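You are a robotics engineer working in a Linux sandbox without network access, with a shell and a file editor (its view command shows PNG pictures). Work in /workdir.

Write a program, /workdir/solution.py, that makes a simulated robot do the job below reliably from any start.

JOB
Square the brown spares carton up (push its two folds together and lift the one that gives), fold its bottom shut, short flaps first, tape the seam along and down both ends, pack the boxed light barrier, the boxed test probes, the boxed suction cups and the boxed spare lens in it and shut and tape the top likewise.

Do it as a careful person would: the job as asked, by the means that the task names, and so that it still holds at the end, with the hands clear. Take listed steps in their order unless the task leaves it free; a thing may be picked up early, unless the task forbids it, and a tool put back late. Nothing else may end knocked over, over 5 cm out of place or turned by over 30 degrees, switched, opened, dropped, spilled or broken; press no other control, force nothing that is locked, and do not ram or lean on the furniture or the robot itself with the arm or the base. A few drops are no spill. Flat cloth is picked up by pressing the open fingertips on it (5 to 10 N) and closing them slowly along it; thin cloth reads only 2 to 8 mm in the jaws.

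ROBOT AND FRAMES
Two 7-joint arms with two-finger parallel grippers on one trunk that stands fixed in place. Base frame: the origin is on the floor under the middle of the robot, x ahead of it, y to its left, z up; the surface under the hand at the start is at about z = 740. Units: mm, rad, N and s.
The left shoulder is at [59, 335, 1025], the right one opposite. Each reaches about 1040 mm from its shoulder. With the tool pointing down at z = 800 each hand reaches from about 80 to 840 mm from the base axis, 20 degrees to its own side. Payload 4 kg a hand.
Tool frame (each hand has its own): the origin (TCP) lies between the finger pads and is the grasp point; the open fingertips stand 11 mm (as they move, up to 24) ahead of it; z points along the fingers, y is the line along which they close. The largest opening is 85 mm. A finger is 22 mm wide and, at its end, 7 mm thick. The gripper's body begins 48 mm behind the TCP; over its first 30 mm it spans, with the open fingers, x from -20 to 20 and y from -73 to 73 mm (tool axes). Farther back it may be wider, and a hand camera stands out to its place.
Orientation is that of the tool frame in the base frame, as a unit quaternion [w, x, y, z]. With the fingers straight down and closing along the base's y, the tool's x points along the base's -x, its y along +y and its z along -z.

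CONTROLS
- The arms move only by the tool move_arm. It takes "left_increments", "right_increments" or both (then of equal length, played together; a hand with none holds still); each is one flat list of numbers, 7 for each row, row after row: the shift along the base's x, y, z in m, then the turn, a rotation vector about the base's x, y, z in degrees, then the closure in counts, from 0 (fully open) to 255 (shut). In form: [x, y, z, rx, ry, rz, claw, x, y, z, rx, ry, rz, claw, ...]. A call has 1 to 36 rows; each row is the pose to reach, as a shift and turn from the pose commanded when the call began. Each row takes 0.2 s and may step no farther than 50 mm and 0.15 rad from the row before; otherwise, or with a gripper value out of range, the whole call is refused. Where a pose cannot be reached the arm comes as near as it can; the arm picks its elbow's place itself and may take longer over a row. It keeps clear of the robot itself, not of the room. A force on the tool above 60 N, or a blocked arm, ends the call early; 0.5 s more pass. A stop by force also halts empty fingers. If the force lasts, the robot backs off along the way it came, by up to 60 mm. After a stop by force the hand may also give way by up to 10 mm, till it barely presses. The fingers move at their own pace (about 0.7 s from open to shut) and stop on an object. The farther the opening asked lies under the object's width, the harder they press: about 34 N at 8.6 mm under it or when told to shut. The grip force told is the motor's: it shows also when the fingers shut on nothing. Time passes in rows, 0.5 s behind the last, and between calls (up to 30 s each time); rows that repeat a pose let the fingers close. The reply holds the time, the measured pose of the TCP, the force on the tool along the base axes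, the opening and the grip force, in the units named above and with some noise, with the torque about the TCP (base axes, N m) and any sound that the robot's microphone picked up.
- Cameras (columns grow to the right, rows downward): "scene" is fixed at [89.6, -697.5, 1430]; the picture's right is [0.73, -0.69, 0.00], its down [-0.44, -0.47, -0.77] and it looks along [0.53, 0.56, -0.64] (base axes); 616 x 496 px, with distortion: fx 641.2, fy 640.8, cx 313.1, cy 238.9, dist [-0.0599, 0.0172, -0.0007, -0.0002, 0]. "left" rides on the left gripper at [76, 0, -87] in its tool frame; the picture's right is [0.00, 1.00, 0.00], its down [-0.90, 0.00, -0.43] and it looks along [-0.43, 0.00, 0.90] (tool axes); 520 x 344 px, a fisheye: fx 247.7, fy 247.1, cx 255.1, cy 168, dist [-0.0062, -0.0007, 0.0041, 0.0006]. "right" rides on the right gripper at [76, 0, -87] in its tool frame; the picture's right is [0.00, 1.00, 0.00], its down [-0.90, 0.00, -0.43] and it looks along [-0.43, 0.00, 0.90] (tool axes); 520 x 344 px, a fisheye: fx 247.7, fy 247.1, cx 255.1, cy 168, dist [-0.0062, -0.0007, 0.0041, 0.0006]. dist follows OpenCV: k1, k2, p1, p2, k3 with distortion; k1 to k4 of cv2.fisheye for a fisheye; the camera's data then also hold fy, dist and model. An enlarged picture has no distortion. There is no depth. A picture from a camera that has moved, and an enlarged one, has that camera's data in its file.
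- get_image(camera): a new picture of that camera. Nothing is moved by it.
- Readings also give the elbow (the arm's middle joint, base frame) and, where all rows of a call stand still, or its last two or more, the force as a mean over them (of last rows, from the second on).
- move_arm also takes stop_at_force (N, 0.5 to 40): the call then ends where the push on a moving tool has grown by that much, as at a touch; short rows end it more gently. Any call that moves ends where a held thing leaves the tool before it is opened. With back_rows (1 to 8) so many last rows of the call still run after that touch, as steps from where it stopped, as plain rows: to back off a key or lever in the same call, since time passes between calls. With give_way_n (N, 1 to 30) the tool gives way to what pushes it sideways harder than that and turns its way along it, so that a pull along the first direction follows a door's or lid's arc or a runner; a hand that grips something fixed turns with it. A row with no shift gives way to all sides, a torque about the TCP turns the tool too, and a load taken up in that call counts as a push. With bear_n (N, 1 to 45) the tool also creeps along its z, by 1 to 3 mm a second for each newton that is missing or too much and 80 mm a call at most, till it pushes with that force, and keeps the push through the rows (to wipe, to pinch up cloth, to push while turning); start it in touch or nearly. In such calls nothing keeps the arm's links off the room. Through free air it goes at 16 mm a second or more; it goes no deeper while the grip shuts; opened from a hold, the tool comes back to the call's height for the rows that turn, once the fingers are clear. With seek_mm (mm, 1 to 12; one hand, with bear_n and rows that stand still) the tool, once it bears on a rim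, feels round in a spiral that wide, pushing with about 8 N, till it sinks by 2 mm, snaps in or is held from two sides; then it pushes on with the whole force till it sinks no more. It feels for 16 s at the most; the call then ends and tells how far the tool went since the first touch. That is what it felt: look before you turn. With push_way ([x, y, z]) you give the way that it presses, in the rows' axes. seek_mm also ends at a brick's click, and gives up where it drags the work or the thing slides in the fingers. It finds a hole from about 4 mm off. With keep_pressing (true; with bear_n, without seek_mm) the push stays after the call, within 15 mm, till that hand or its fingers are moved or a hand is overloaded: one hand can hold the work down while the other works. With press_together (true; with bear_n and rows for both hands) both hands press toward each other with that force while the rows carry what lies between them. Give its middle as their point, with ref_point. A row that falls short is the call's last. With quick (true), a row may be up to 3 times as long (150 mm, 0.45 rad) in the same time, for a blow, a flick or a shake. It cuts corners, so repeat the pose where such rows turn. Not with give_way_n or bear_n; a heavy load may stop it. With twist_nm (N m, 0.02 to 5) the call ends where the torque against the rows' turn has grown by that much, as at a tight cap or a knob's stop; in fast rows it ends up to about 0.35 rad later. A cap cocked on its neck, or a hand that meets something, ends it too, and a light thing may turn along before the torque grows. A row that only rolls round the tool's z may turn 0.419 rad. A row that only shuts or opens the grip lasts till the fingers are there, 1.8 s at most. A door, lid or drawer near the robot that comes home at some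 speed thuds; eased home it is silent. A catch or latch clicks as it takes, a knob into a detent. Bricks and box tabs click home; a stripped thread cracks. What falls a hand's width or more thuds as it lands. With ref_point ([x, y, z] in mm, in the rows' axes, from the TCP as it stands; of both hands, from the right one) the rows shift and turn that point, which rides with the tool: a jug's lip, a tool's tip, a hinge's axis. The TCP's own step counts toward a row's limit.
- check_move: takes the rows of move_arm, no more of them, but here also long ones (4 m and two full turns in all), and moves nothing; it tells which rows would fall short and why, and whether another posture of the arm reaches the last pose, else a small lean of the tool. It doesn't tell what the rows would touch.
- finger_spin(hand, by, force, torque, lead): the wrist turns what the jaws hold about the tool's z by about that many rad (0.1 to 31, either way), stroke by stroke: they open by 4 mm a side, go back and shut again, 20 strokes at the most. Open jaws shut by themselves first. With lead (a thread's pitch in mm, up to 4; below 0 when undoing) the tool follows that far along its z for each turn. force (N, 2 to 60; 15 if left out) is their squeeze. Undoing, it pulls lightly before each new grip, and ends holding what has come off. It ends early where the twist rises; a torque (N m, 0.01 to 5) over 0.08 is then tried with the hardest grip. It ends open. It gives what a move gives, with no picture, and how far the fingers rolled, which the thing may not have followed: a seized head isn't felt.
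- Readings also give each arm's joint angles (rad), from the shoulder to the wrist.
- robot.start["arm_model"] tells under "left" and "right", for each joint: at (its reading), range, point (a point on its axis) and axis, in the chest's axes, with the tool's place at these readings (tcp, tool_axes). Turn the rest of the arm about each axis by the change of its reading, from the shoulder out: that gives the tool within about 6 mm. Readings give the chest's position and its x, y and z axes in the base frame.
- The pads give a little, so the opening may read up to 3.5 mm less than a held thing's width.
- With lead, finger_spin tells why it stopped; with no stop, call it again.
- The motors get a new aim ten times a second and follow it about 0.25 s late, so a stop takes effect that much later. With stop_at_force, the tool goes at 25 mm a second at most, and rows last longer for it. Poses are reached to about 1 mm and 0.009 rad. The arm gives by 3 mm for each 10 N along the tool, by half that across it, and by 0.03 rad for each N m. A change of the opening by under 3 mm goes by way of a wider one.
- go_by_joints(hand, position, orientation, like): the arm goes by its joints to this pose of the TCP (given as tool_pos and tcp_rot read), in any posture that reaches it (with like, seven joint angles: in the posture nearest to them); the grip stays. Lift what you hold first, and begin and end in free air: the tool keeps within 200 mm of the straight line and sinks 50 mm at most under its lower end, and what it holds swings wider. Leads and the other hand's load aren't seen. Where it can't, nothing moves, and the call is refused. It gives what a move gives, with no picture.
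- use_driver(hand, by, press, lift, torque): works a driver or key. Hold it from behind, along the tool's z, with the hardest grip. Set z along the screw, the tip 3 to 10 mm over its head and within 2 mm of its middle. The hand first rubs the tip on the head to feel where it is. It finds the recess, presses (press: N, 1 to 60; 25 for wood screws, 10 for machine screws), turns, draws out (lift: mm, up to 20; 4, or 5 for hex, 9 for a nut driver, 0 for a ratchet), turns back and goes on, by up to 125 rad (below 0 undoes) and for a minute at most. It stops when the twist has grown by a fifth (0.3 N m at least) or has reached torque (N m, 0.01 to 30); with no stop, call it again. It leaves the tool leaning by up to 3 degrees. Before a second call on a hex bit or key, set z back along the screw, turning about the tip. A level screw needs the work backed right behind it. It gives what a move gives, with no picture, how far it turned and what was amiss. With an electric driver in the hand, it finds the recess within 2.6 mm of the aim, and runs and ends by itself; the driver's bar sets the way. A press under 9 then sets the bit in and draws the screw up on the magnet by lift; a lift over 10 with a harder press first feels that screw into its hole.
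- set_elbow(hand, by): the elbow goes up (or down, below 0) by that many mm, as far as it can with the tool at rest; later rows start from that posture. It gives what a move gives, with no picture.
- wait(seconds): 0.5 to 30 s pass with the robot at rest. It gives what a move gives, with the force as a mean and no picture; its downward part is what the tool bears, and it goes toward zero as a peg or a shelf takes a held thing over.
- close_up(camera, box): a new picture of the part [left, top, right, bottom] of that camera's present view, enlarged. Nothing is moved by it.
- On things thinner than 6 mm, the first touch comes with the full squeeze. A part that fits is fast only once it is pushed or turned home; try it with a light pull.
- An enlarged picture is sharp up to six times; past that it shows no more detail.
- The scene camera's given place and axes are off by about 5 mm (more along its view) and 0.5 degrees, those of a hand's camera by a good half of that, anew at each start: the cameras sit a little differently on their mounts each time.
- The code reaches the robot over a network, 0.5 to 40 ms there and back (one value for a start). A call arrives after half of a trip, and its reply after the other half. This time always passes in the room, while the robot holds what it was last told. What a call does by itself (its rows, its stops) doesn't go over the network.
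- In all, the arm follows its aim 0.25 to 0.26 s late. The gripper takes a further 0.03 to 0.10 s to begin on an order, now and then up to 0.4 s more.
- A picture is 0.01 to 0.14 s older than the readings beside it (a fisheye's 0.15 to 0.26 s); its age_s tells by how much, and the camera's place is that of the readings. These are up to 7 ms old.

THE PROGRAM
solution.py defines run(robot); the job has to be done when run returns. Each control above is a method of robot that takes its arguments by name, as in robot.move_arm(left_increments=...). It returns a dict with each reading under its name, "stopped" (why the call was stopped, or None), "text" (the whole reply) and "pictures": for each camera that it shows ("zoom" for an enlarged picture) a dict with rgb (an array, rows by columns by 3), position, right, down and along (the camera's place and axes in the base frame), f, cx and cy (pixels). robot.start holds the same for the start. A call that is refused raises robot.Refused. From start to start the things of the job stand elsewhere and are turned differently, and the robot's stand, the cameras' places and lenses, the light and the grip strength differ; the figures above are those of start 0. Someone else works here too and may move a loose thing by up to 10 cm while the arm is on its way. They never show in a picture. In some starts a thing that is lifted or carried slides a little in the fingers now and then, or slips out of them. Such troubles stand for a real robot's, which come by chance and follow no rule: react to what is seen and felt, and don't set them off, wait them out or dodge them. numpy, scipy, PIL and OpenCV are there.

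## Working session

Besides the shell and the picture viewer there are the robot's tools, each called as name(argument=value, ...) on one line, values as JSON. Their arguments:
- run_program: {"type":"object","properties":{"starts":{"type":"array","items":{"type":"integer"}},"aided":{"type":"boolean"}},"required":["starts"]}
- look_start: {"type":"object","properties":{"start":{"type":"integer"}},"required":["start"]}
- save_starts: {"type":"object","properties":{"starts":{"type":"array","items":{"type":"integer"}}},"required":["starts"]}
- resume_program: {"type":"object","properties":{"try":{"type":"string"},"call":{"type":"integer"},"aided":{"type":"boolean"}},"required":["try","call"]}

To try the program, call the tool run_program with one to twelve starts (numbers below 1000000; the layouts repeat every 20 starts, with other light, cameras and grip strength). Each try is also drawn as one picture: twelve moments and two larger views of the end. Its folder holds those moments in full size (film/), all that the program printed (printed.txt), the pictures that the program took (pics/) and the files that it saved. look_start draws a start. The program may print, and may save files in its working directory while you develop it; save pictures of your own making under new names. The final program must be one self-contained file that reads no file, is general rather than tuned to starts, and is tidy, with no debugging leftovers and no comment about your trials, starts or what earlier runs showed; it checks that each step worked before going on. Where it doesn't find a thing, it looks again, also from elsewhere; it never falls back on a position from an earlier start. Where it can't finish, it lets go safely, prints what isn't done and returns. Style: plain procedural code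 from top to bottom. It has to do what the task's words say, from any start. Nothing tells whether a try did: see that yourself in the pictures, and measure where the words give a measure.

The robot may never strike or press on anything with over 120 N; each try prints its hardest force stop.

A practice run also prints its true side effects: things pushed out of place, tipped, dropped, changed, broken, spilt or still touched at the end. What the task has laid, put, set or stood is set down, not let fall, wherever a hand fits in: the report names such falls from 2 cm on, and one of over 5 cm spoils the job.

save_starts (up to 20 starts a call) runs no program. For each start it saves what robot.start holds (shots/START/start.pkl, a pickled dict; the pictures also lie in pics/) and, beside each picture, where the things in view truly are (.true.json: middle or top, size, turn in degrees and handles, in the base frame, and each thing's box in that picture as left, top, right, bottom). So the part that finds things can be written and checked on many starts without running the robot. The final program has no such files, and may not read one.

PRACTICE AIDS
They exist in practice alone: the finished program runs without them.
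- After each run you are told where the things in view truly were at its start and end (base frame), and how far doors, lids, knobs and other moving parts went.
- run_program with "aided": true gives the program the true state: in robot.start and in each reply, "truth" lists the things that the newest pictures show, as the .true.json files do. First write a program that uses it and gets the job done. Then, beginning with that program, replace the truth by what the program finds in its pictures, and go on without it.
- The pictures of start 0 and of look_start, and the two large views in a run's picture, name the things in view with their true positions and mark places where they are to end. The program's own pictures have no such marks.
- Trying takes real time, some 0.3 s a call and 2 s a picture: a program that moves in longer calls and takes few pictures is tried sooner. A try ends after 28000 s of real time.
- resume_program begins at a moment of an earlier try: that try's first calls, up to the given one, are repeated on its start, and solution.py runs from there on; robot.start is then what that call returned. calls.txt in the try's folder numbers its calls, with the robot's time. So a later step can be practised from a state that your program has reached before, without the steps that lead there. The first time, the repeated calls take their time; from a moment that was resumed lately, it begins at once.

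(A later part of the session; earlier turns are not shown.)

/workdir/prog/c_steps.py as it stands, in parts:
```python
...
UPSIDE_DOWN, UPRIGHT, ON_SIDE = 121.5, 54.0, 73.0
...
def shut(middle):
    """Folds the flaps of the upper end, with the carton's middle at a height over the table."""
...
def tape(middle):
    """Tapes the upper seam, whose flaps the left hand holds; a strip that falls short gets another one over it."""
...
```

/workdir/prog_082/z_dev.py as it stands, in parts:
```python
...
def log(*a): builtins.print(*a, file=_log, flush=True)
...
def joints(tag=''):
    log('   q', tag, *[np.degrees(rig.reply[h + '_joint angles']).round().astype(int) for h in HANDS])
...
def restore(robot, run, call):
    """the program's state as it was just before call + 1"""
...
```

```bash
cd /workdir && sed -n 480,1014p prog/c_steps.py
```

```text
        except Slipped as trouble:
            print(f"Packing is interrupted: {trouble}.")
        if rig.held:
            leeway += 20
            with suppress(Slipped):
                put_box_down(box, box.pose)
        if is_in_carton(box):
            return
    raise Failure(f"the {box.name} does not go in")


def pack():
    park("right")
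    look_into_carton()
    for box in bench.boxes:
        pack_box(box)
    park("left")


# ---------------------------------------------------------------- folding the flaps

LID = 53.5


def short_flap(side, angle):
    """A frame on a short flap's hinge: z along the flap, y toward the robot's left while it stands."""
    return at(0, side * 100, 46.5) @ turn(X, side * angle)


def long_flap(side, angle):
    """A frame on the hinge of the far (side 1) or near (side -1) long flap: z along the flap."""
    return at(side * 70, 0, 50.5) @ turn(Y, -side * angle)


def from_left(tilt):
    return aimed((0, -sin(tilt), -cos(tilt)), Y)


def left_on_short(angle, gap=0.0):
    edge = 11 * np.clip((angle + 5) / 20, 0, 1)
    radius = min(53, 40 / max(sin(angle), 0.1))
    return at(*placed(short_flap(1, angle), (-12, 3 + gap, radius))) @ from_left(70) @ at(-edge, 0, -19)


def right_on_short(angle, gap=0.0):
    """The open right hand astride the right short flap, its outer finger on the flap."""
    return at(*placed(short_flap(-1, angle), (-12, -3 - gap, 53))) @ aimed(-Z, X) @ at(0, -42.5, -11)


def left_pinching(angle, gap=0.0):
    return long_flap(1, angle) @ at(1.5, 92, 54) @ aimed((0, -1, -0.15), -Z) @ at(z=-gap)


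def right_on_long(angle, gap=0.0):
    radius = np.interp(angle, [0, 100], [60, 42])
    return (at(*placed(long_flap(-1, angle), (-3 - gap, -25, radius))) @ aimed(-Z, X)
            @ at(-11 * np.clip((90 - angle) / 20, -1, 1), 0, -11))


def left_on_long(angle, gap=0.0):
    """The half-open left hand with its far finger on the far flap; it ends astride the seam."""
    radius = np.interp(angle, [20, 97], [58, 42])
    return at(*placed(long_flap(1, angle), (3 + gap, 75, radius)) - 28 * X) @ from_left(55) @ at(-11, 0, -20)


def fold_short_flaps(carton):
    """Folds both short flaps and leaves the right hand holding them down."""
    set_opening("left", 60)
    set_opening("right", 85)
    left, right = left_on_short(0, 25), right_on_short(0, 20)
    fly(carton @ at(0, 30, 110) @ left, carton @ at(z=70) @ right)
    stages = [(angle, min(angle, 49)) for angle in sweep(0, 95, 7)]
    stages += [(95, angle) for angle in sweep(49, 97, 7)[1:]]
    move([left] + [left_on_short(angle) for angle, _ in stages],
         [right] + [right_on_short(angle) for _, angle in stages], carton, step=[30] + [9] * len(stages))
    state('shorts')  #dev
    expect(l=85, r=85)  #dev
    set_opening("left", 64)
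    move([at(0, 10, 25) @ left_on_short(95), at(0, 70, 45) @ left_on_short(95)], frame=carton, step=[10, 30])


def fold_long_flaps(carton):
    """Folds the long flaps over the held short ones, and leaves the left hand holding them down."""
    set_opening("left", 50)
    move([left_pinching(0, 70), left_pinching(0, 30), left_pinching(0)], frame=carton, step=[45, 30, 10])
    grip("left", 0)
    state('pinched')  #dev
    move([left_pinching(angle) for angle in sweep(0, 52, 6)[1:]], frame=carton)
    state('52')  #dev
    expect(b=45)  #dev

    near = right_on_long(0, 20)
    path = [np.linalg.inv(carton) @ at(z=95) @ rig.aim["right"], at(z=40) @ near, near]
    path += [right_on_long(angle) for angle in sweep(0, 100, 6)]
    move(right=path, frame=carton, step=[25, 45, 45] + [8] * (len(path) - 3))
    state('near')  #dev

    move([left_pinching(angle) for angle in (46, 40, 34)], frame=carton)
    grip("left", 28)
    move(left_pinching(32, 60), frame=carton, step=12)
    set_opening("left", 55)
    path = [at(z=50) @ left_pinching(32, 60), at(z=30) @ left_on_long(20, 20), left_on_long(20, 20)]
    path += [left_on_long(angle) for angle in sweep(20, 97, 6)] + [at(z=-7) @ left_on_long(97)]
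    move(path, frame=carton, step=[45] * 3 + [8] * (len(path) - 3))
    state('shut')  #dev
    move(right=[at(z=30) @ right_on_long(100), at(0, -60, 170) @ right_on_long(100)], frame=carton, step=[10, 45])
    state('held')  #dev
    expect(b=80, f=80)  #dev


def short_flaps_are_down(middle):
    carton = bench.carton
    carton.shape, carton.form = half_shut_carton(middle), ()
    move(carton.pose @ eye((0, 0, middle + 10), 380, Y, (0, -1, -1)))
    return refit(snapshot("left"), carton)


def check_long_flaps(middle):
    carton = bench.carton
    carton.shape, carton.form = standing_carton(middle + LID), (90,)
    fly(right=carton.pose @ eye((0, -30, middle + LID), 260, X))
    if not refit(snapshot("right"), carton):
        raise Failure("the long flaps are not down")


def shut(middle):
    """Folds the flaps of the upper end, with the carton's middle at a height over the table."""
    carton = bench.carton
    dev.end = 'b' if middle > 100 else 't'  #dev
    for _ in range(3):
        look_down_on_carton(middle + 121)
        with suppress(Failure):
            fold_short_flaps(carton.pose @ at(z=middle))
            if short_flaps_are_down(middle):
                break
        log('   SHORT FLAPS UP')  #dev
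        back_off(*HANDS)
        park(*HANDS)
    else:
        raise Failure("the short flaps do not go down")
    fold_long_flaps(carton.pose @ at(z=middle))
    check_long_flaps(middle)


# ---------------------------------------------------------------- taping

# The gun's frame: x from the handle to the roller, y to the blade's side, z up as it lies.
ROLLER = np.array([141.5, -50.5, 29])
GUN_GRASP = at(-55, -17, 31) @ aimed((sin(42), 0, -cos(42)), -X)
GUN_TAPE = [(x, y, 29) for x, y in ((141, -50), (120, -48), (100, -46), (80, -44), (35, -44), (10, -38))]
GUN_OUTLINE = [block(140, 26, 0, -85, -17), block(112, 112, 0, 35, 10), block(80, 80, 0, 115, -25)]


def over_gun(pose):
    return eye(placed(pose, (-35, 0, 50)), 240, unit((1, -6, 0)))


def look_at_gun():
    """Finds the gun; if it has fallen on its wrong side, it is turned over."""
    for _ in range(3):
        set_opening("right", 85)
        with suppress(NotFound):
            return locate("right", bench.gun, over_gun)
        upturned = new_thing("tape gun", "gun", upturned_gun)
        seek(survey(["right"]), upturned)
        locate("right", upturned, over_gun)
        with suppress(Slipped):
            turn_gun_over(upturned.pose, handy_place(bench.gun.home))
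    raise Failure("the tape gun can't be turned over")


def gun_near(pose, distance, degrees):
    return apart(bench.gun.pose, pose) < distance and abs(wrapped(heading(bench.gun.pose) - heading(pose))) < degrees


def handy_place(pose):
    """The nearest free place for the gun at which the right arm can take it without folding up."""
    hand = [block(70, 40, 0, -175, -17), block(50, 130, 0, -95, -17)]
    changes = sorted(np.mgrid[0:150:10, 0:-50:-10, 0:35:5].reshape(3, -1).T, key=lambda change: abs(change) @ (1, 1, 3))
    for x, y, yaw in changes:
        place = at(x, y) @ pose @ at(35, 10) @ turn(Z, yaw) @ at(-35, -10)
        if (np.linalg.norm(from_shoulder("right", place @ GUN_GRASP)) > 272
                and bench.free[filled([placed(place, part) for part in GUN_OUTLINE + hand]) > 0].all()):
            log('   handy', x, y, yaw)  #dev
            return place
    raise Failure("there is no room to take the tape gun")


def grip_gun(tool, width=0):
    """Comes down on the gun's handle and shuts the fingers; returns whether they hold it."""
    set_opening("right", 34)
    fly(right=at(z=65) @ tool)
    move(right=tool, step=5, touch=8)
    if apart(rig.aim["right"], tool) < 7:
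        grip("right", width)
        if 17 < opening("right") < 27:
            hold("right", bench.gun)
            bench.gun.grasp = np.linalg.inv(bench.gun.pose) @ tool
            return True
    leave_gun(34)
    return False


def leave_gun(width=52):
    release("right", width)
    move(right=[at(z=40) @ rig.aim["right"], at(z=90) @ rig.aim["right"]], step=[15, 25])


def set_gun_down(place):
    tool = place @ bench.gun.grasp
    travel("right", within_reach("right", at(z=250) @ tool))
    move(right=at(z=35) @ tool, step=30)
    move(right=at(z=-8) @ tool, step=5, touch=5)
    bench.gun.pose = place
    leave_gun()
    state('gun down'); joints()  #dev


def lift_gun():
    move(right=[at(z=40) @ rig.aim["right"], within_reach("right", at(z=250) @ rig.aim["right"])], step=[10, 45])
    state('gun up'); joints()  #dev


def shift_gun(goal):
    """Takes the gun's handle from above and slides the gun to a pose, or carries it there if that is far."""
    start = bench.gun.pose
    grasp = min((at(-45, -17, 31) @ aimed(-Z, camera) for camera in (X, -X)),
                key=lambda grasp: max(strain("right", pose @ grasp) for pose in (start, goal)))
    if not grip_gun(start @ grasp):
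        return
    if gun_near(goal, 160, 40):
        move(right=[at(z=1) @ pose @ grasp for pose in (start, goal)], step=12, swing=0.05)
        bench.gun.pose = goal
        leave_gun()
    else:
        lift_gun()
        set_gun_down(goal)
    state('shifted')  #dev


def turn_gun_over(upturned, place):
    """Takes the upturned gun loosely by its handle's end, so that it hangs, and lays it down on its proper side."""
    def arc(pose, side, camera, first_lean):
        angles = sweep(7.5, 96, 6)
        return [pose @ at(152 - 275 * cos(angle), 17 * side, 275 * sin(angle)) @ turn(Y, -lean) @ aimed(-Z, camera)
                for angle, lean in zip(angles, np.linspace(first_lean, 28 * cos(heading(pose)), len(angles)))]

    up, down = min(((arc(upturned, 1, camera, lean), arc(place, -1, -camera, 28))
                    for lean in (28, 14, 0, -14) for camera in (X, -X)),
                   key=lambda arcs: max(0.98, *[strain("right", poses[0]) for poses in arcs]))
    if grip_gun(up[0], 17):
        move(right=[within_reach("right", pose) for pose in up[1:] + [at(z=195) @ up[-1]]], step=15)
        travel("right", within_reach("right", at(z=195) @ down[-1]))
        move(right=[within_reach("right", pose) for pose in down[::-1]], step=12)
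        state('laid', 'scene')  #dev
        bench.gun.pose = place
        leave_gun()


def take_gun():
    handy = handy_place(bench.gun.home)
    for _ in range(6):
        with suppress(Slipped):
            if np.linalg.norm(from_shoulder("right", bench.gun.pose @ GUN_GRASP)) < 260 or not gun_near(handy, 40, 15):
                shift_gun(handy)
            elif grip_gun(bench.gun.pose @ GUN_GRASP):
                lift_gun()
                return
        look_at_gun()
    raise Failure("the tape gun can't be picked up")


def return_gun():
    """Leaves the gun where it lay."""
    gun = bench.gun
    for _ in range(5):
        with suppress(Slipped):
            if "right" in rig.held:
                set_gun_down(gun.pose)
            look_at_gun()
            if gun_near(gun.home, 20, 10):
                return
            shift_gun(gun.home)
    raise Failure("the tape gun can't be put back")


def rolling(along, height, lean, facing=0.0, push=0.0):
    """The tool's pose with the roller's axle at a place in the seam's plane.

    lean is the handle's angle and facing that of the carton's face, both from the vertical toward
    the right. The hand goes as much farther as the gun gives when it pushes on that face.
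    """
    give = push * np.array([0.45 * cos(facing - lean), -1.35 * sin(facing - lean), 0])
    return at(2, along, height) @ turn(X, lean) @ rotated(np.c_[-Z, -Y, -X]) @ at(*give - ROLLER) @ bench.gun.grasp


def on_top(along, lean, push=8):
    return rolling(along, LID + 12, lean, 0, push)


def on_wall(side, height, lean, push=6):
    return rolling(side * 115, height, lean, -side * 90, push)


def round_edge(side, slope, lean, push=5):
    return rolling(side * (99 + 16 * sin(slope)), LID - 4 + 16 * cos(slope), lean, -side * slope, push)


def roll(carton, poses, **options):
    """Moves the gun while the left hand holds the carton."""
    loosen("left")
    move(np.linalg.inv(carton) @ rig.aim["left"] @ at(z=1), poses, carton, **options)


def check_gun(carton):
    """Holds the gun up before the left camera and finds how far it has tipped in the fingers."""
    move(right=rolling(-190, 105, 42), frame=carton)
    view = snapshot("left")

    def match(grasp):
        gun = measured("right") @ np.linalg.inv(grasp)
        return tape_contrast(view, placed(gun, GUN_TAPE), gun[:3, 2]).mean()

    grasp = max((GUN_GRASP @ at(z=17) @ turn(Y, angle) @ at(z=-17) for angle in sweep(-20, 20, 0.5)), key=match)
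    log('   gun tipped %.1f match %.2f' % (-np.degrees(rotation_between(grasp, GUN_GRASP))[1], match(grasp)))  #dev
    if match(grasp) > 0.25:
        bench.gun.grasp = grasp
    dev_tip()  #dev


def tape_runs():
    """Whether the tape was heard to unwind since the last question, and has not torn since."""
    sounds, rig.sounds = [sound for sound in rig.sounds if sound in ("rip", "snap")], []
    dev.heard = 0  #dev
    return sounds[-1:] == ["rip"]


def start_tape(carton):
    """Sticks the tape on the right wall and rolls up it and over the edge to the middle of the seam.

    Returns the carton's frame as it was felt on the way, or None if the tape did not hold.
    """
    swing_elbow("right", 95)
    tape_runs()
    roll(carton, [rolling(-135, -10, 42), on_wall(-1, -5, 42)], step=[45, 5])
    carton = bear("right", [on_wall(-1, -5, 42)] * 5 + [on_wall(-1, 32, 42)], carton, carton[:3, 1], 7, step=4)
    state('start')  #dev
    if not tape_runs():
        return None
    path = [round_edge(-1, slope, slope * 0.6 - 12) for slope in sweep(90, 0, 7.5)]
    roll(carton, path[:9], step=6)
    swing_elbow("right", 80)
    roll(carton, path[9:] + [on_top(-78, -12)], step=6)
    state('corner')  #dev
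    carton = bear("right", [on_top(-78, -12)] * 6, carton, -Z, 8, step=6)
    swing_elbow("right", 60)
    tape_runs()
    roll(carton, on_top(15, -10), step=9)
    state('middle')  #dev
    dev_tip()  #dev
    return carton if tape_runs() else None


def steadying(lift):
    """The left hand behind the gun, reaching over the carton from its far side."""
    return at(45, -45, LID + lift) @ turn(Z, -40) @ from_left(55) @ at(-11, 0, -20)


def change_hold(carton, felt):
    """The left hand lets the gun pass and takes hold behind it, with its elbow out of the right arm's way."""
    joints('middle')  #dev
    first = np.linalg.inv(carton) @ rig.aim["left"]
    loosen("left")
    move([at(z=33) @ first, at(40, 70, 53) @ first, at(105, 175) @ steadying(60)], frame=carton, step=[8, 30, 45])
    set_opening("left", 36)
    travel("left", rig.aim["left"], 55)
    swing_elbow("right", dev.swing)
    move(right=on_top(80, -30), frame=felt, step=9)
    state('alone'); joints()  #dev
    move([steadying(25), steadying(0), at(y=8) @ steadying(-19)], frame=carton, step=[45, 7, 7])
    swing_elbow("right", 15)
    state('steady'); joints()  #dev


def tape_last_wall(carton):
    """Rolls over the last edge and down the left wall, and tears the tape off there."""
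    path = [at(y=8 * sin(slope) ** 2) @ round_edge(1, slope, -30 - slope / 4, 8 - slope / 30) for slope in sweep(0, 90, 10)]
    roll(carton, path + [at(y=8) @ on_wall(1, 40, -53)], step=5)
    state('edge')  #dev
    carton = carton @ at(y=8)
    for _ in range(4):
        if force("right")[2] > 2:  # The carton has slid along, and the roller still stands on its top.
            carton = carton @ at(y=9)
            roll(carton, [on_wall(1, 40, -53)] * 3, step=4)
            state('farther')  #dev
    down_the_wall = [on_wall(1, 40, -53)] * 7 + [on_wall(1, -10, -53)] * 3
    carton = bear("right", down_the_wall, carton, -carton[:3, 1], 7, step=4)
    state('last wall'); dev_tip()  #dev
    roll(carton, [rolling(150, -5, -50), rolling(175, 50, -25), rolling(175, 140, -20)], step=[9, 20, 20])
    state('torn'); joints()  #dev


def run_tape(carton):
    """Runs one strip up the right end, along the seam and down the left end, while the left hand holds the flaps."""
    travel("right", carton @ rolling(-190, 105, 42), 30)
    move(at(z=-13) @ left_on_long(97), frame=carton)
    for _ in range(4):
        check_gun(carton)
        felt = start_tape(carton)
        if felt is not None:
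            break
        move(right=at(*-25 * carton[:3, 1] + 25 * Z) @ rig.aim["right"], step=10)
    else:
        raise Failure("the tape does not stick")
    log('   felt', spot(felt) - spot(carton))  #dev
    change_hold(carton, felt)
    tape_last_wall(felt)
    loosen("left")
    move([steadying(25), at(105, 275) @ steadying(200)], frame=carton, step=[8, 45])
    state('free', 'scene')  #dev
    for pose in (rolling(0, 135, 10), rolling(-190, 130, 40)):
        swing_elbow("right", 42)
        move(right=pose, frame=carton)
        joints('over')  #dev
    swing_elbow("right", 15)


def is_taped(middle):
    """Looks at the carton from above and from both ends: the strip has to show all along the seam and down each end."""
    views = [look_down_on_carton(middle + LID)]
    carton = bench.carton.pose @ at(z=middle)
    on_ends = []
    for hand in ("right", "left"):
        side = side_of(hand)
        set_opening(hand, 85)
        go_to_look(**{hand: carton @ eye((0, side * 103, 30), 240, side * Y, (0, -side, -1))})
        views.append(snapshot(hand))
        end = placed(carton, [(0, side * 103, LID - depth) for depth in (14, 24, 34)])
        on_ends.append(tape_contrast(views[-1], end, carton[:3, 0]))
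        log('   tape', hand, (tape_contrast(views[-1], placed(carton, [(0, side * 103, LID - depth) for depth in range(10, 90, 5)]), carton[:3, 0]) * 100).round().astype(int))  #dev
        park(hand)
    seam = placed(carton, [(0, along, LID) for along in range(-80, 90, 16)])
    on_seam = np.max([tape_contrast(view, seam, carton[:3, 0]) for view in views], axis=0)
    log('   tape top', (on_seam * 100).round().astype(int))  #dev
    return min(on_seam.min(), np.min(on_ends)) > 0.12


def holds_flaps(middle):
    return apart(rig.aim["left"], bench.carton.pose @ at(z=middle) @ left_on_long(97)) < 25


def break_off(middle):
    """Draws the gun up and away, which tears the tape, before the left hand lets go of the carton."""
    back_off("right")
    for height in (260, 330):
        with suppress(Failure):
            rise = max(TABLE + middle + height - spot(rig.aim["right"])[2], 0)
            move(right=within_reach("right", at(z=rise) @ rig.aim["right"]), step=20)
        if not holds_flaps(middle) and apart(rig.aim["left"], PARKING["left"]) > 30:
            back_off("left")
            park("left")


def tape(middle):
    """Tapes the upper seam, whose flaps the left hand holds; a strip that falls short gets another one over it."""
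    park("right")
    look_at_gun()
    bench.gun.home = bench.gun.pose
    for attempt in range(4):
        carton, unbroken = bench.carton.pose @ at(z=middle), True
        if not holds_flaps(middle):
            set_opening("left", 55)
            fly(carton @ at(z=40) @ left_on_long(97))
            move(at(z=-7) @ left_on_long(97), frame=carton, step=8)
        take_gun()
        try:
            run_tape(carton)
        except Failure as trouble:
            print(f"Taping is broken off and begun again: {trouble}.")
            log('   TROUBLE', trouble); state('trouble', 'scene')  #dev
            break_off(middle)
            unbroken = False
        return_gun()
        if holds_flaps(middle):
            check_long_flaps(middle)
        else:
            park(*HANDS)
            if is_taped(middle) and (unbroken or attempt > 0):
                return
            log('   NOT TAPED')  #dev
        look_at_gun()
    raise Failure("the tape does not go on")


# ---------------------------------------------------------------- the job

def let_go():
    """Puts down what the hands hold and takes them out of the way, as far as that can be done."""
    with suppress(Failure, rig.robot.Refused):
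        if (force("left") - force("right"))[1] > 16:
            move(*[at(z=-110) @ rig.aim[hand] for hand in HANDS], step=5, touch=5)
        back_off(*HANDS)
    with suppress(Failure, rig.robot.Refused):
        if "left" in rig.held:
            put_box_down(rig.held["left"], rig.held["left"].pose)
        park("left")
    with suppress(Failure, rig.robot.Refused):
        if "right" in rig.held:
            move(right=within_reach("right", at(z=max(1150 - spot(rig.aim["right"])[2], 0)) @ rig.aim["right"]))
            return_gun()
        park("right")


def run(robot):
    connect(robot)
    list_things()
    steps = [("find the things", find_things),
             ("square the carton up", square_up),
             ("fold the bottom shut", lambda: shut(UPSIDE_DOWN)),
             ("tape the bottom", lambda: tape(UPSIDE_DOWN)),
             ("turn the carton over", turn_over),
             ("pack the boxes", pack),
             ("fold the top shut", lambda: shut(UPRIGHT)),
             ("tape the top", lambda: tape(UPRIGHT))]
    for index, (name, step) in enumerate(steps):
        try:
            log('STEP', name)  #dev
            step()
        except (Failure, robot.Refused) as trouble:
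            state('FAILED', 'scene'); joints(str(trouble)[:200])  #dev
            let_go()
            print(f"Stopped: {trouble}. Not done: {', '.join(name for name, _ in steps[index:])}.")
            return
    park(*HANDS)
    print("The carton is packed, shut and taped.")
```

```bash
cd /workdir && cat prog/z_dev.py prog/x3.py mk.sh sum.sh
```

```text
import os, pickle, glob, builtins, time
from PIL import Image
np.set_printoptions(precision=1, suppress=True, linewidth=220)
_log = open('log.txt', 'w'); _calls = open('calls.pkl', 'wb')
dev = SimpleNamespace(n=0, truth={}, fresh=[], pics=True, heard=0, end='b', fits=[], npic=2)
def log(*a): builtins.print(*a, file=_log, flush=True)
class Counted:
    def __init__(s, r): s.r = r; s.Refused = r.Refused; s.start = r.start
    def __getattr__(s, k):
        def f(**kw):
            dev.n += 1
            before = bench_state()
            r = getattr(s.r, k)(**kw)
            pickle.dump((dev.n, k, kw, {a: b for a, b in r.items() if a not in ('pictures',)}, before), _calls); _calls.flush()
            if r.get('truth') and k == 'get_image':
                dev.fresh = r['truth']; dev.truth.update({t['name']: t for t in r['truth']})
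            return r
        return f
def ab(n): return ''.join(w[0] for w in n[20:].replace(' flap', '').split())
def state(tag, cam=None):
    s = ''
    if cam: rig.robot.get_image(camera=cam)
    if dev.aided and tag in dev.tags:
        if cam != 'scene': rig.robot.get_image(camera='scene')
        c = dev.truth.get('brown spares carton') or {}
        s = '%s %s %s %s' % ([int(v) for v in c.get('centre', [])], c.get('yaw'), c.get('tilt'), ' '.join(sorted('%s=%.0f' % (ab(t['name']), t['now']) for t in dev.fresh if 'now' in t and 'carton' in t['name'] and abs(t['now']) > 2 and ab(t['name']) not in ('bw', 'rw'))))
    else: dev.fresh = []
    snd = rig.sounds[dev.heard:]; dev.heard = len(rig.sounds)
    log('%-9s t%.0f #%d' % (tag, rig.reply['clock'], dev.n), s, 'F', force('left'), force('right'), 'w %.0f %.0f' % (opening('left'), opening('right')), {k: snd.count(k) for k in set(snd)} or '')
dev.tags = ('45', '95', 'shorts', '52', 'held', 'free', 'FAILED')
def joints(tag=''):
    log('   q', tag, *[np.degrees(rig.reply[h + '_joint angles']).round().astype(int) for h in HANDS])
def expect(**least):
    for t in dev.fresh:
        k = ab(t['name'])
        if 'now' in t and k[1:] == dev.end and t['now'] < least.get(k[0], -99): log('   UNEXPECTED', k, t['now'])
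def dev_fit(thing, found, view):
    s = ''; t = dev.truth.get({'tape gun': 'red tape gun', 'carton': 'brown spares carton'}.get(thing.name, thing.name))
    if t and view is not None and not any(f['name'] == t['name'] for f in dev.fresh): t = None
    if t:
        c, yaw, per = np.array(t['centre'][:2]), t['yaw'], 90
        if thing.name == 'carton':
            th = dev.truth.get('brown spares carton left wall', {'now': 90})['now']; P = found.pose
            yaw = heading(P) + wrapped(yaw - heading(P), 90); M = at(*c, 0) @ turn(Z, yaw)
            if t['tilt'] < 45: cands = [placed(M, (0, s_ * 70 * cos(th), 0))[:2] for s_ in (1, -1)]
            else: cands = [placed(M, (s_ * 71.5, -70 * cos(th), 0))[:2] for s_ in (1, -1)]
            c = min(cands, key=lambda p: np.linalg.norm(p - spot(P)[:2])); s = ' th %.0f' % th
        s = 'err %s %.1f' % (spot(found.pose)[:2] - c, wrapped(heading(found.pose) - yaw, per)) + s
    log('   fit t%.0f %s' % (rig.reply['clock'], thing.name[-9:]), spot(found.pose)[:2].round(), '%.1f' % heading(found.pose), np.array(found.form) if len(found.form) else '', 'q%.2f' % found.quality, s)
    if view is not None:
        dev.fits.append(dict(name=thing.name, given=list(view.picture['position']), position=view.position, parts=thing.shape(*found.form), pose=found.pose, guess=thing.pose, q=found.quality, colour=thing.colour))
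        pickle.dump(dev.fits, open('fits.pkl', 'wb'))
def dev_map(area):
    o = np.zeros(area.shape + (3,), np.uint8); o[bench.free > 0] = 0, 110, 120; o[area > 0] += np.uint8([90, 0, 0])
    for t in (*bench.boxes, bench.gun): o[footprint(t) > 0] = dict(blue=(0, 0, 255), yellow=(255, 255, 0), green=(0, 255, 0), white=(255, 255, 255), red=(255, 0, 0))[t.colour]
    Image.fromarray(o.transpose(1, 0, 2)[::-1, ::-1]).save('map.png')
def variant(n):
    import fcntl
    with open('/workdir/variant.cnt', 'r+') as f:
        fcntl.flock(f, fcntl.LOCK_EX); k = int(f.read() or 0); f.seek(0); f.write(str(k + 1)); f.truncate()
    log('VARIANT', k % n); return k % n
def dev_travel(hand, angles):
    off = np.degrees(np.array(rig.reply[hand + '_joint angles']) - angles)
    if np.abs(off).max() > 20: joints('OFF LIKE %s %s' % (hand, off.round()))
def dev_gun():
    g = [t for t in dev.fresh if t['name'] == 'red tape gun']
    if g:
        G = measured('right') @ np.linalg.inv(GUN_GRASP); c = placed(np.linalg.inv(G), g[0]['centre'])
        log('   gun truly', c, 'by tilt %.1f by yaw %.1f' % ((g[0]['tilt'] - np.degrees(np.arccos(G[2, 2]))) / cos(42), wrapped(heading(G) - g[0]['yaw']) / sin(42)))
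def dev_tip():
    s = ''
    if dev.aided:
        rig.robot.get_image(camera='scene'); g = [t for t in dev.fresh if t['name'] == 'red tape gun']; c = dev.truth['brown spares carton']
        if g:
            g = g[0]
            def err(a):
                G = measured('right') @ np.linalg.inv(GUN_GRASP @ at(z=17) @ turn(Y, a) @ at(z=-17))
                return ((np.degrees(np.arccos(G[2, 2])) - g['tilt']) / .5) ** 2 + (wrapped(heading(G) - g['yaw']) * np.hypot(*G[:2, 0]) / .7) ** 2 + ((placed(np.linalg.inv(G), g['centre'])[2] - 29) / .7) ** 2
            a = min(np.arange(-15, 15, .1), key=err); G = measured('right') @ np.linalg.inv(GUN_GRASP @ at(z=17) @ turn(Y, a) @ at(z=-17))
            C = at(*c['centre'][:2], 0) @ turn(Z, heading(bench.carton.pose) + wrapped(c['yaw'] - heading(bench.carton.pose), 90))
            C = min((C @ at(s * 71.5) for s in (1, -1)), key=lambda P: np.linalg.norm(spot(P)[:2] - spot(bench.carton.pose)[:2]))
            s = 'true %.1f roller %s carton %s' % (a, placed(np.linalg.inv(C) @ G, ROLLER)[:2], placed(np.linalg.inv(bench.carton.pose), spot(C))[:2])
    log('   tip', 'believed %.1f' % -np.degrees(rotation_between(bench.gun.grasp, GUN_GRASP))[1], s)
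_run = run
def run(robot):
    dev.aided = bool(robot.start.get('truth')); dev.truth = {t['name']: t for t in robot.start.get('truth') or []}
    _run(Counted(robot))
def load_calls(p):
    o = []; f = open(p + '/calls.pkl', 'rb')
    try:
        while 1: o.append(pickle.load(f))
    except EOFError: return o
def pose_in(r, h):
    w, x, y, z = r[h + '_tcp_rot']; return at(*r[h + '_tool_pos']) @ rotated(Rotation.from_quat([x, y, z, w]).as_matrix())
def aims_of(C):
    aim, claw, out = {}, {}, {}
    for n, k, kw, r, *rest in C:
        if rest: aim = dict(rest[0]['aim']); claw = dict(rest[0]['claw'])
        if k == 'move_arm':
            stop = r['stopped'] or ''.join(l for l in r['text'].splitlines() if 'out of reach' in l)
            for h in HANDS:
                inc = kw.get(h + '_increments')
                if inc:
                    R = np.reshape(inc, (-1, 7)); row = R[(int(stop.split('row ')[1].split()[0].strip(':,')) if 'row ' in stop else len(R)) - 1]; claw[h] = int(row[6])
                    if h in aim: aim[h] = at(*spot(aim[h]) + row[:3] * 1000) @ rotated(Rotation.from_rotvec(np.radians(row[3:6])).as_matrix() @ aim[h][:3, :3])
                if h not in aim or r['stopped'] or h + ' hand out of reach' in stop: aim[h] = pose_in(r, h)
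        elif k == 'go_by_joints':
            w, x, y, z = kw['orientation']; aim[kw['hand']] = at(*kw['position']) @ rotated(Rotation.from_quat([x, y, z, w]).as_matrix())
        out[n] = dict(aim), dict(claw)
    return out
def bench_state():
    b = {k: v for k, v in vars(bench).items() if k not in ('boxes', 'gun', 'carton', 'held', 'free', 'region')}
    things = [*getattr(bench, 'boxes', []), *[getattr(bench, k) for k in ('gun', 'carton') if hasattr(bench, k)]]
    if hasattr(bench, 'free') and not os.path.exists('maps.pkl'): pickle.dump((bench.free, bench.region), open('maps.pkl', 'wb'))
    return dict(aim=dict(rig.aim), claw=dict(rig.claw), err=dict(rig.camera_error), bench=b, things={t.name: {k: v for k, v in vars(t).items() if k != 'shape'} for t in things}, held={h: t.name for h, t in rig.held.items()})
def restore(robot, run, call):
    """the program's state as it was just before call + 1"""
    p = '/workdir/runs/' + run; C = load_calls(p); dev.aided = bool(robot.start.get('truth'))
    connect(Counted(robot)); dev.n = call; list_things()
    nxt = [c for c in C if c[0] == call + 1][0]
    if len(nxt) > 4:
        s = nxt[4]; rig.aim.update(s['aim']); rig.camera_error.update(s['err']); vars(bench).update(s['bench'])
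        rig.claw.update(aims_of(C)[call][1]); bench.free, bench.region = pickle.load(open(p + '/maps.pkl', 'rb'))
        for t in (*bench.boxes, bench.gun, bench.carton):
            vars(t).update(s['things'][t.name]); rig.held.update({h: t for h, name in s['held'].items() if name == t.name})
    else:
        a, c = aims_of(C)[call]; rig.aim.update(a); rig.claw.update(c)
def run(robot):
    global short_flaps_are_down
    restore(robot, '084_start156', 234); bench.carton.shape = standing_carton(UPRIGHT + 121); bench.boxes[0].fallen = True
    real, count = short_flaps_are_down, []
    def short_flaps_are_down(m):
        count.append(1); return real(m) and len(count) > 1
    try:
        for box in bench.boxes: pack_box(box)
        park("left"); shut(UPRIGHT); state('held', 'scene')
    except Failure as e:
        log('FAILED', e); joints()
#!/bin/bash
# usage: mk.sh file...   -> concatenates prog/ files into solution.py
cd /workdir/prog; cat "$@" > ../solution.py; python3 -m py_compile ../solution.py
#!/bin/bash
# usage: [R=run] [S=start] [T=tail] [G=grep] sum.sh : logs without the routine lines
cd /workdir; n=${R:+$(printf %03d $R)}; n=${n:-$(ls runs | tail -1 | cut -c1-3)}
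for d in $(ls -d runs/${n}_start${S:-*}); do
echo "=== $d $(date +%T) $(tail -1 $d/calls.txt)"
grep -vE "q9.00|as much as was asked|^   (print|room|press|calibrated|touch)|^(pressed|gripped|put down|squeezed|down|pinched|near|shut|alone) |fit .* q(0.[7-9]|1.0)" $d/log.txt | grep -E "${G:-.}" | tail -n ${T:-200} | sed -E 's/ +/ /g; s/\[ /[/g; s/approached as far as the arm can: //; s/\(1 is at the shoulder\)//; s/the commanded pose is now the measured one//; s/([0-9])\.[0-9]([] ])/\1\2/g; s/([0-9])\.([] ])/\1\2/g' | cut -c1-${W:-170}
grep -v "^The carton" $d/printed.txt | tail -n 1 | cut -c1-150
done
```

```bash
cd /workdir && sed -i 's/^dev = SimpleNamespace(n=0,/dev = SimpleNamespace(swing=55, n=0,/' prog/z_dev.py && cat > prog/x2.py <<'E'
def run(robot):
    global short_flaps_are_down
    restore(robot, '082_start142', 97)
    real, count = short_flaps_are_down, []
    def short_flaps_are_down(m):
        count.append(1); return real(m) and len(count) > 1
    try:
        shut(UPSIDE_DOWN); tape(UPSIDE_DOWN)
    except Failure as e:
        log('FAILED', e); joints()
E
./mk.sh a_core.py b_vision.py c_steps.py z_dev.py x2.py; sed -n 92,100p runs/082_start142/calls.txt | cut -c1-150; grep -hE "^   q" runs/082_*/log.txt | head -0; for d in runs/082_*; do echo $d; grep -A1 -E "^alone" $d/log.txt | grep "   q" | sed -E 's/ +/ /g'; done
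```

```text
92 211.4 s move_arm
93 213.6 s move_arm
94 217.3 s move_arm
95 220.1 s move_arm
96 222.4 s move_arm
97 224.1 s move_arm
98 227.2 s go_by_joints
99 228.4 s move_arm
100 229.4 s wait
runs/082_start142
 q elbow 15 by 25 moved 0.2 [ 10 70 -56 54 -5 57 -95] [ -82 -12 -142 107 54 57 -60]
 q elbow 15 by 12 moved 0.1 [ 8 69 -57 58 -5 53 -96] [ 23 16 -58 106 68 80 -73]
 q elbow 15 by 46 moved 0.4 [ 13 77 -53 48 -5 65 -86] [ 39 28 -43 104 71 84 -87]
runs/082_start144
 q elbow 15 by 12 moved 0.2 [ 10 70 -56 54 -5 57 -95] [ 22 18 -62 108 73 82 -78]
 q elbow 15 by 51 moved 0.4 [ 13 78 -54 47 -4 65 -87] [ 40 26 -41 108 73 82 -90]
runs/082_start147
 q elbow 15 by 23 moved 0.6 [ 12 71 -56 52 -6 59 -94] [ -82 -12 -144 110 58 57 -67]
 q elbow 15 by 50 moved 0.3 [ 13 77 -54 48 -5 63 -86] [ 41 26 -41 109 74 82 -92]
runs/082_start148
 q elbow 15 by 27 moved 0.3 [ 11 70 -56 54 -5 57 -95] [ -88 -11 -149 106 53 60 -61]
 q elbow 15 by 46 moved 0.2 [ 13 78 -54 48 -4 63 -87] [ 40 26 -39 104 69 81 -85]
runs/082_start149
 q elbow 15 by 47 moved 0.1 [ 13 78 -54 48 -5 64 -86] [ 39 27 -43 108 74 83 -91]
runs/082_start152
 q elbow 15 by 17 moved 0.1 [ 10 71 -57 54 -5 59 -94] [ 21 23 -67 104 72 90 -78]
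 q elbow 15 by 45 moved 0.2 [ 13 78 -54 48 -5 64 -86] [ 39 28 -42 104 71 84 -88]
runs/082_start154
 q elbow 15 by 21 moved 0.4 [ 8 69 -57 59 -5 52 -96] [ -81 -9 -142 111 58 55 -63]
 q elbow 15 by 36 moved 0.2 [ 11 77 -54 51 -5 61 -86] [ 41 27 -41 108 74 82 -91]
runs/082_start155
 q elbow 15 by 23 moved 0.1 [ 10 71 -57 54 -5 58 -94] [ -77 -13 -137 109 56 55 -64]
 q elbow 15 by 49 moved 0.1 [ 12 78 -55 49 -4 63 -87] [ 40 26 -41 109 74 81 -91]
runs/082_start156
runs/082_start157
 q elbow 15 by 44 moved 0.1 [ 13 78 -54 48 -5 63 -87] [ 38 27 -43 105 71 83 -87]
runs/082_start158
 q elbow 15 by 14 moved 0.2 [ 9 70 -57 58 -4 53 -96] [ -74 -10 -136 112 59 55 -65]
 q elbow 15 by 47 moved 0.1 [ 13 78 -55 49 -4 62 -87] [ 41 25 -41 109 73 81 -91]
runs/082_start159
 q elbow 15 by 13 moved 0.1 [ 5 68 -57 63 -6 52 -94] [ 27 20 -61 107 73 84 -78]
 q elbow 15 by 48 moved 0.1 [ 13 78 -54 47 -4 64 -87] [ 40 26 -39 104 68 82 -85]
```

resume_program(try="082_start142", call=97, aided=true)

```text
start 142: the program ran to its end; ended at 480 s after 111 calls; force stops 0; side effects: none; picture: runs/087_start142/film.png
truly, at the start (base frame, mm): brown spares carton middle [528.0, -180.0, 742.0], turned -89.0 degrees; boxed light barrier middle [484.0, -2.0, 756.0], turned 161.0 degrees; brown spares carton inside top [483.0, -181.0, 813.0], turned -89.0 degrees; boxed test probes middle [361.0, 150.0, 753.0], turned 37.0 degrees; boxed suction cups middle [706.0, 23.0, 757.0], turned -24.0 degrees; boxed spare lens middle [502.0, 187.0, 760.0], turned -48.0 degrees; cream tape roll middle [650.0, 300.0, 764.0], turned -90.0 degrees; cream tape roll middle [380.0, 310.0, 764.0], turned -90.0 degrees; brown spares carton back wall middle [530.0, -320.0, 751.0], turned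 to 178.0 degrees (shut 90.0, open 0.0); brown spares carton back bottom flap middle [444.0, -322.0, 751.0], turned to 0.0 degrees (shut 90.0, open 0.0); brown spares carton front bottom flap middle [442.0, -182.0, 742.0], turned to 0.0 degrees (shut 90.0, open 0.0); brown spares carton left bottom flap middle [445.0, -152.0, 748.0], turned to 0.0 degrees (shut 90.0, open 0.0); brown spares carton left wall middle [527.0, -150.0, 748.0], turned to 2.0 degrees (shut 90.0, open 0.0); brown spares carton back top flap middle [616.0, -319.0, 751.0], turned to 0.0 degrees (shut 90.0, open 0.0); brown spares carton left top flap middle [610.0, -149.0, 748.0], turned to 0.0 degrees (shut 90.0, open 0.0); brown spares carton front top flap middle [614.0, -179.0, 742.0], turned to 0.0 degrees (shut 90.0, open 0.0)
truly, at the end (base frame, mm): brown spares carton middle [405.0, -230.0, 861.0], turned -71.0 degrees; boxed light barrier middle [568.0, 84.0, 756.0], turned 162.0 degrees; brown spares carton inside top [473.0, -206.0, 906.0], turned -71.0 degrees; boxed test probes middle [361.0, 150.0, 753.0], turned 37.0 degrees; boxed suction cups middle [706.0, 23.0, 757.0], turned -24.0 degrees; boxed spare lens middle [502.0, 187.0, 760.0], turned -48.0 degrees; brown spares carton right bottom flap middle [496.0, -270.0, 908.0], turned to 90.0 degrees (shut 90.0, open 0.0); brown spares carton right wall middle [507.0, -304.0, 861.0], turned to 88.5 degrees (shut 90.0, open 0.0); red tape gun middle [490.0, -517.0, 769.0], turned 10.0 degrees; cream tape roll middle [380.0, 310.0, 764.0], turned -90.0 degrees; brown spares carton front bottom flap middle [439.0, -218.0, 912.0], turned to 90.3 degrees (shut 90.0, open 0.0); brown spares carton back bottom flap middle [508.0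, -198.0, 912.0], turned to 90.3 degrees (shut 90.0, open 0.0); brown tape roll middle [410.0, -710.0, 764.0], turned -90.0 degrees; brown spares carton right top flap middle [507.0, -304.0, 779.0], turned to -0.0 degrees (shut 90.0, open 0.0); cream tape roll middle [650.0, 300.0, 764.0], turned -90.0 degrees; brown spares carton left bottom flap middle [451.0, -146.0, 908.0], turned to 90.0 degrees (shut 90.0, open 0.0)
truly, parts that move: brown spares carton back wall turns from 90 (shut) to 0 (open) degrees: 178 at the start, 82.4 to 178 on the way, 91.5 at the end; brown spares carton back bottom flap turns from 90 (shut) to 0 (open) degrees: 0 at the start, 0 to 90.3 on the way, 90.3 at the end; brown spares carton front bottom flap turns from 90 (shut) to 0 (open) degrees: 0 at the start, -0.7 to 90.3 on the way, 90.3 at the end; brown spares carton left bottom flap turns from 90 (shut) to 0 (open) degrees: 0 at the start, 0 to 94.4 on the way, 90 at the end; brown spares carton left wall turns from 90 (shut) to 0 (open) degrees: 2 at the start, 2 to 97.6 on the way, 88.5 at the end; brown spares carton back top flap turns from 90 (shut) to 0 (open) degrees: 0 at the start, 0 to 4.2 on the way, 1.9 at the end; brown spares carton left top flap turns from 90 (shut) to 0 (open) degrees: 0 at the start, 0 to 0 on the way, 0 at the end; brown spares carton front top flap turns from 90 (shut) to 0 (open) degrees: 0 at the start, -4.4 to 1.4 on the way, -1 at the end
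```

```bash
cd /workdir && ./sum.sh
```

```text
=== runs/087_start142 18:49:53 208 479.9 s go_by_joints
shorts t240 #105 [394, -222, 861] -76 90 bt=2 lb=94 lw=90 rb=92 F [0 -2 2] [0 -2 5] w 60 85 
 SHORT FLAPS UP
 fit t258 carton [460 -200] 15 [101] q0.55 err [-4 9] 1 th 87
shorts t272 #120 [393, -223, 861] -76 90 lb=94 lw=87 rb=93 F [-0 -1 1] [1 -0 4] w 60 86 
52 t285 #128 [393, -223, 861] -75 90 bb=51 lb=94 lw=87 rb=94 F [0 1 0] [-0 -0 4] w 4 86 
held t304 #135 [399, -226, 861] -75 90 bb=90 bt=3 fb=90 ft=-2 lb=90 lw=89 rb=90 F [-2 1 14] [-0 -0 0] w 57 85 
 handy 0 0 0
gun up t332 #149 F [-2 1 15] [0 -0 -4] w 57 22 
 q [37 32 6 118 -114 41 -35] [-39 7 18 120 -57 50 -76]
 gun tipped -2 match 0.91
 tip believed -2 true -1 roller [5 -189] carton [3 -0]
 q elbow 95 by -205 moved 0 [38 33 6 119 -116 41 -34] [-85 75 -106 80 33 66 -1]
 bear 0 [-2 3 21] [2 -6 -5 ] ['rip']
start t352 #158 F [-2 3 21] [2 -6 -5 ] w 61 22 {'rip': 1}
 q elbow 80 by -67 moved 0 [38 33 6 119 -117 41 -33] [-83 52 -121 114 64 55 -37]
corner t366 #161 F [-2 2 22] [1 -0 2] w 69 22 {'rip': 3}
 bear -1 [-3 2 22] [0 -0 3] ['rip', 'rip', 'rip']
 q elbow 60 by -38 moved 0 [38 33 6 118 -117 41 -33] [-67 40 -126 120 76 69 -58]
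middle t372 #164 F [-1 2 21] [0 -0 3] w 73 22 {'rip': 2}
 tip believed -2 true -1 roller [-4 15] carton [5 4]
 felt [-0 0 1]
 q middle [37 33 5 118 -117 41 -32] [-59 29 -123 119 72 66 -69]
 q elbow 55 by -27 moved 0 [-7 65 -58 53 -5 76 -91] [-50 36 -123 119 76 76 -72]
 q [-7 65 -58 53 -5 76 -91] [15 23 -73 108 74 89 -78]
 q elbow 15 by 22 moved 0 [11 71 -56 52 -5 58 -95] [23 16 -56 108 69 79 -75]
steady t389 #171 F [2 -6 20] [-0 0 4] w 37 22 
 q [11 71 -56 52 -5 58 -95] [23 16 -56 108 69 79 -75]
edge t397 #172 F [-0 -2 21] [0 0 -3] w 42 22 {'rip': 1}
 bear 8 [0 -3 20] [-2 6 -3] ['rip', 'rip', 'rip', 'rip', 'rip', 'rip']
last wall t402 #173 F [0 -3 20] [-2 6 -3] w 42 22 {'rip': 2}
 tip believed -2 true -1 roller [1 111] carton [4 5]
torn t407 #175 F [0 -4 21] [-1 -0 -4] w 45 22 {'snap': 1}
 q [12 70 -55 53 -6 58 -94] [32 9 -46 91 57 78 -63]
free t411 #177 [405, -230, 861] -71 90 bb=90 fb=90 lb=90 lw=88 rb=90 F [0 -0 -0] [-0 0 -4] w 48 22 
 q elbow 42 by -44 moved 0 [-17 53 -61 51 -10 91 -95] [12 28 -90 91 76 101 -73]
 q over [-17 53 -61 51 -10 91 -95] [-52 63 -145 108 78 96 -62]
 q elbow 42 by 177 moved 0 [-17 53 -61 51 -10 91 -95] [-99 30 -125 108 29 43 -20]
 q over [-17 53 -61 51 -10 91 -95] [-85 67 -102 76 25 68 5]
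 q elbow 15 by 185 moved 1 [-17 53 -61 51 -10 91 -95] [-67 34 -27 76 -44 78 54]
gun down t439 #187 F [-0 0 -0] [-0 0 0] w 48 53 
 q [-17 53 -61 51 -10 91 -95] [-57 31 1 134 -96 40 -22]
 tape right [46 48 47 45 45 43 41 40 42 48 36 4 -1 0 0 0]
 tape left [43 44 42 41 42 40 40 40 41 43 48 25 0 0 0 0]
 tape top [67 63 62 63 63 64 65 65 66 67 68]
```

```bash
cd /workdir && sed -i 's/swing_elbow("right", dev.swing)/swing_elbow("right", 55)/' prog/c_steps.py && sed -i 's/SimpleNamespace(swing=55, n=0/SimpleNamespace(n=0/' prog/z_dev.py && ./mk.sh a_core.py b_vision.py c_steps.py z_dev.py && cp -r prog prog_088
```

```text
(no output)
```

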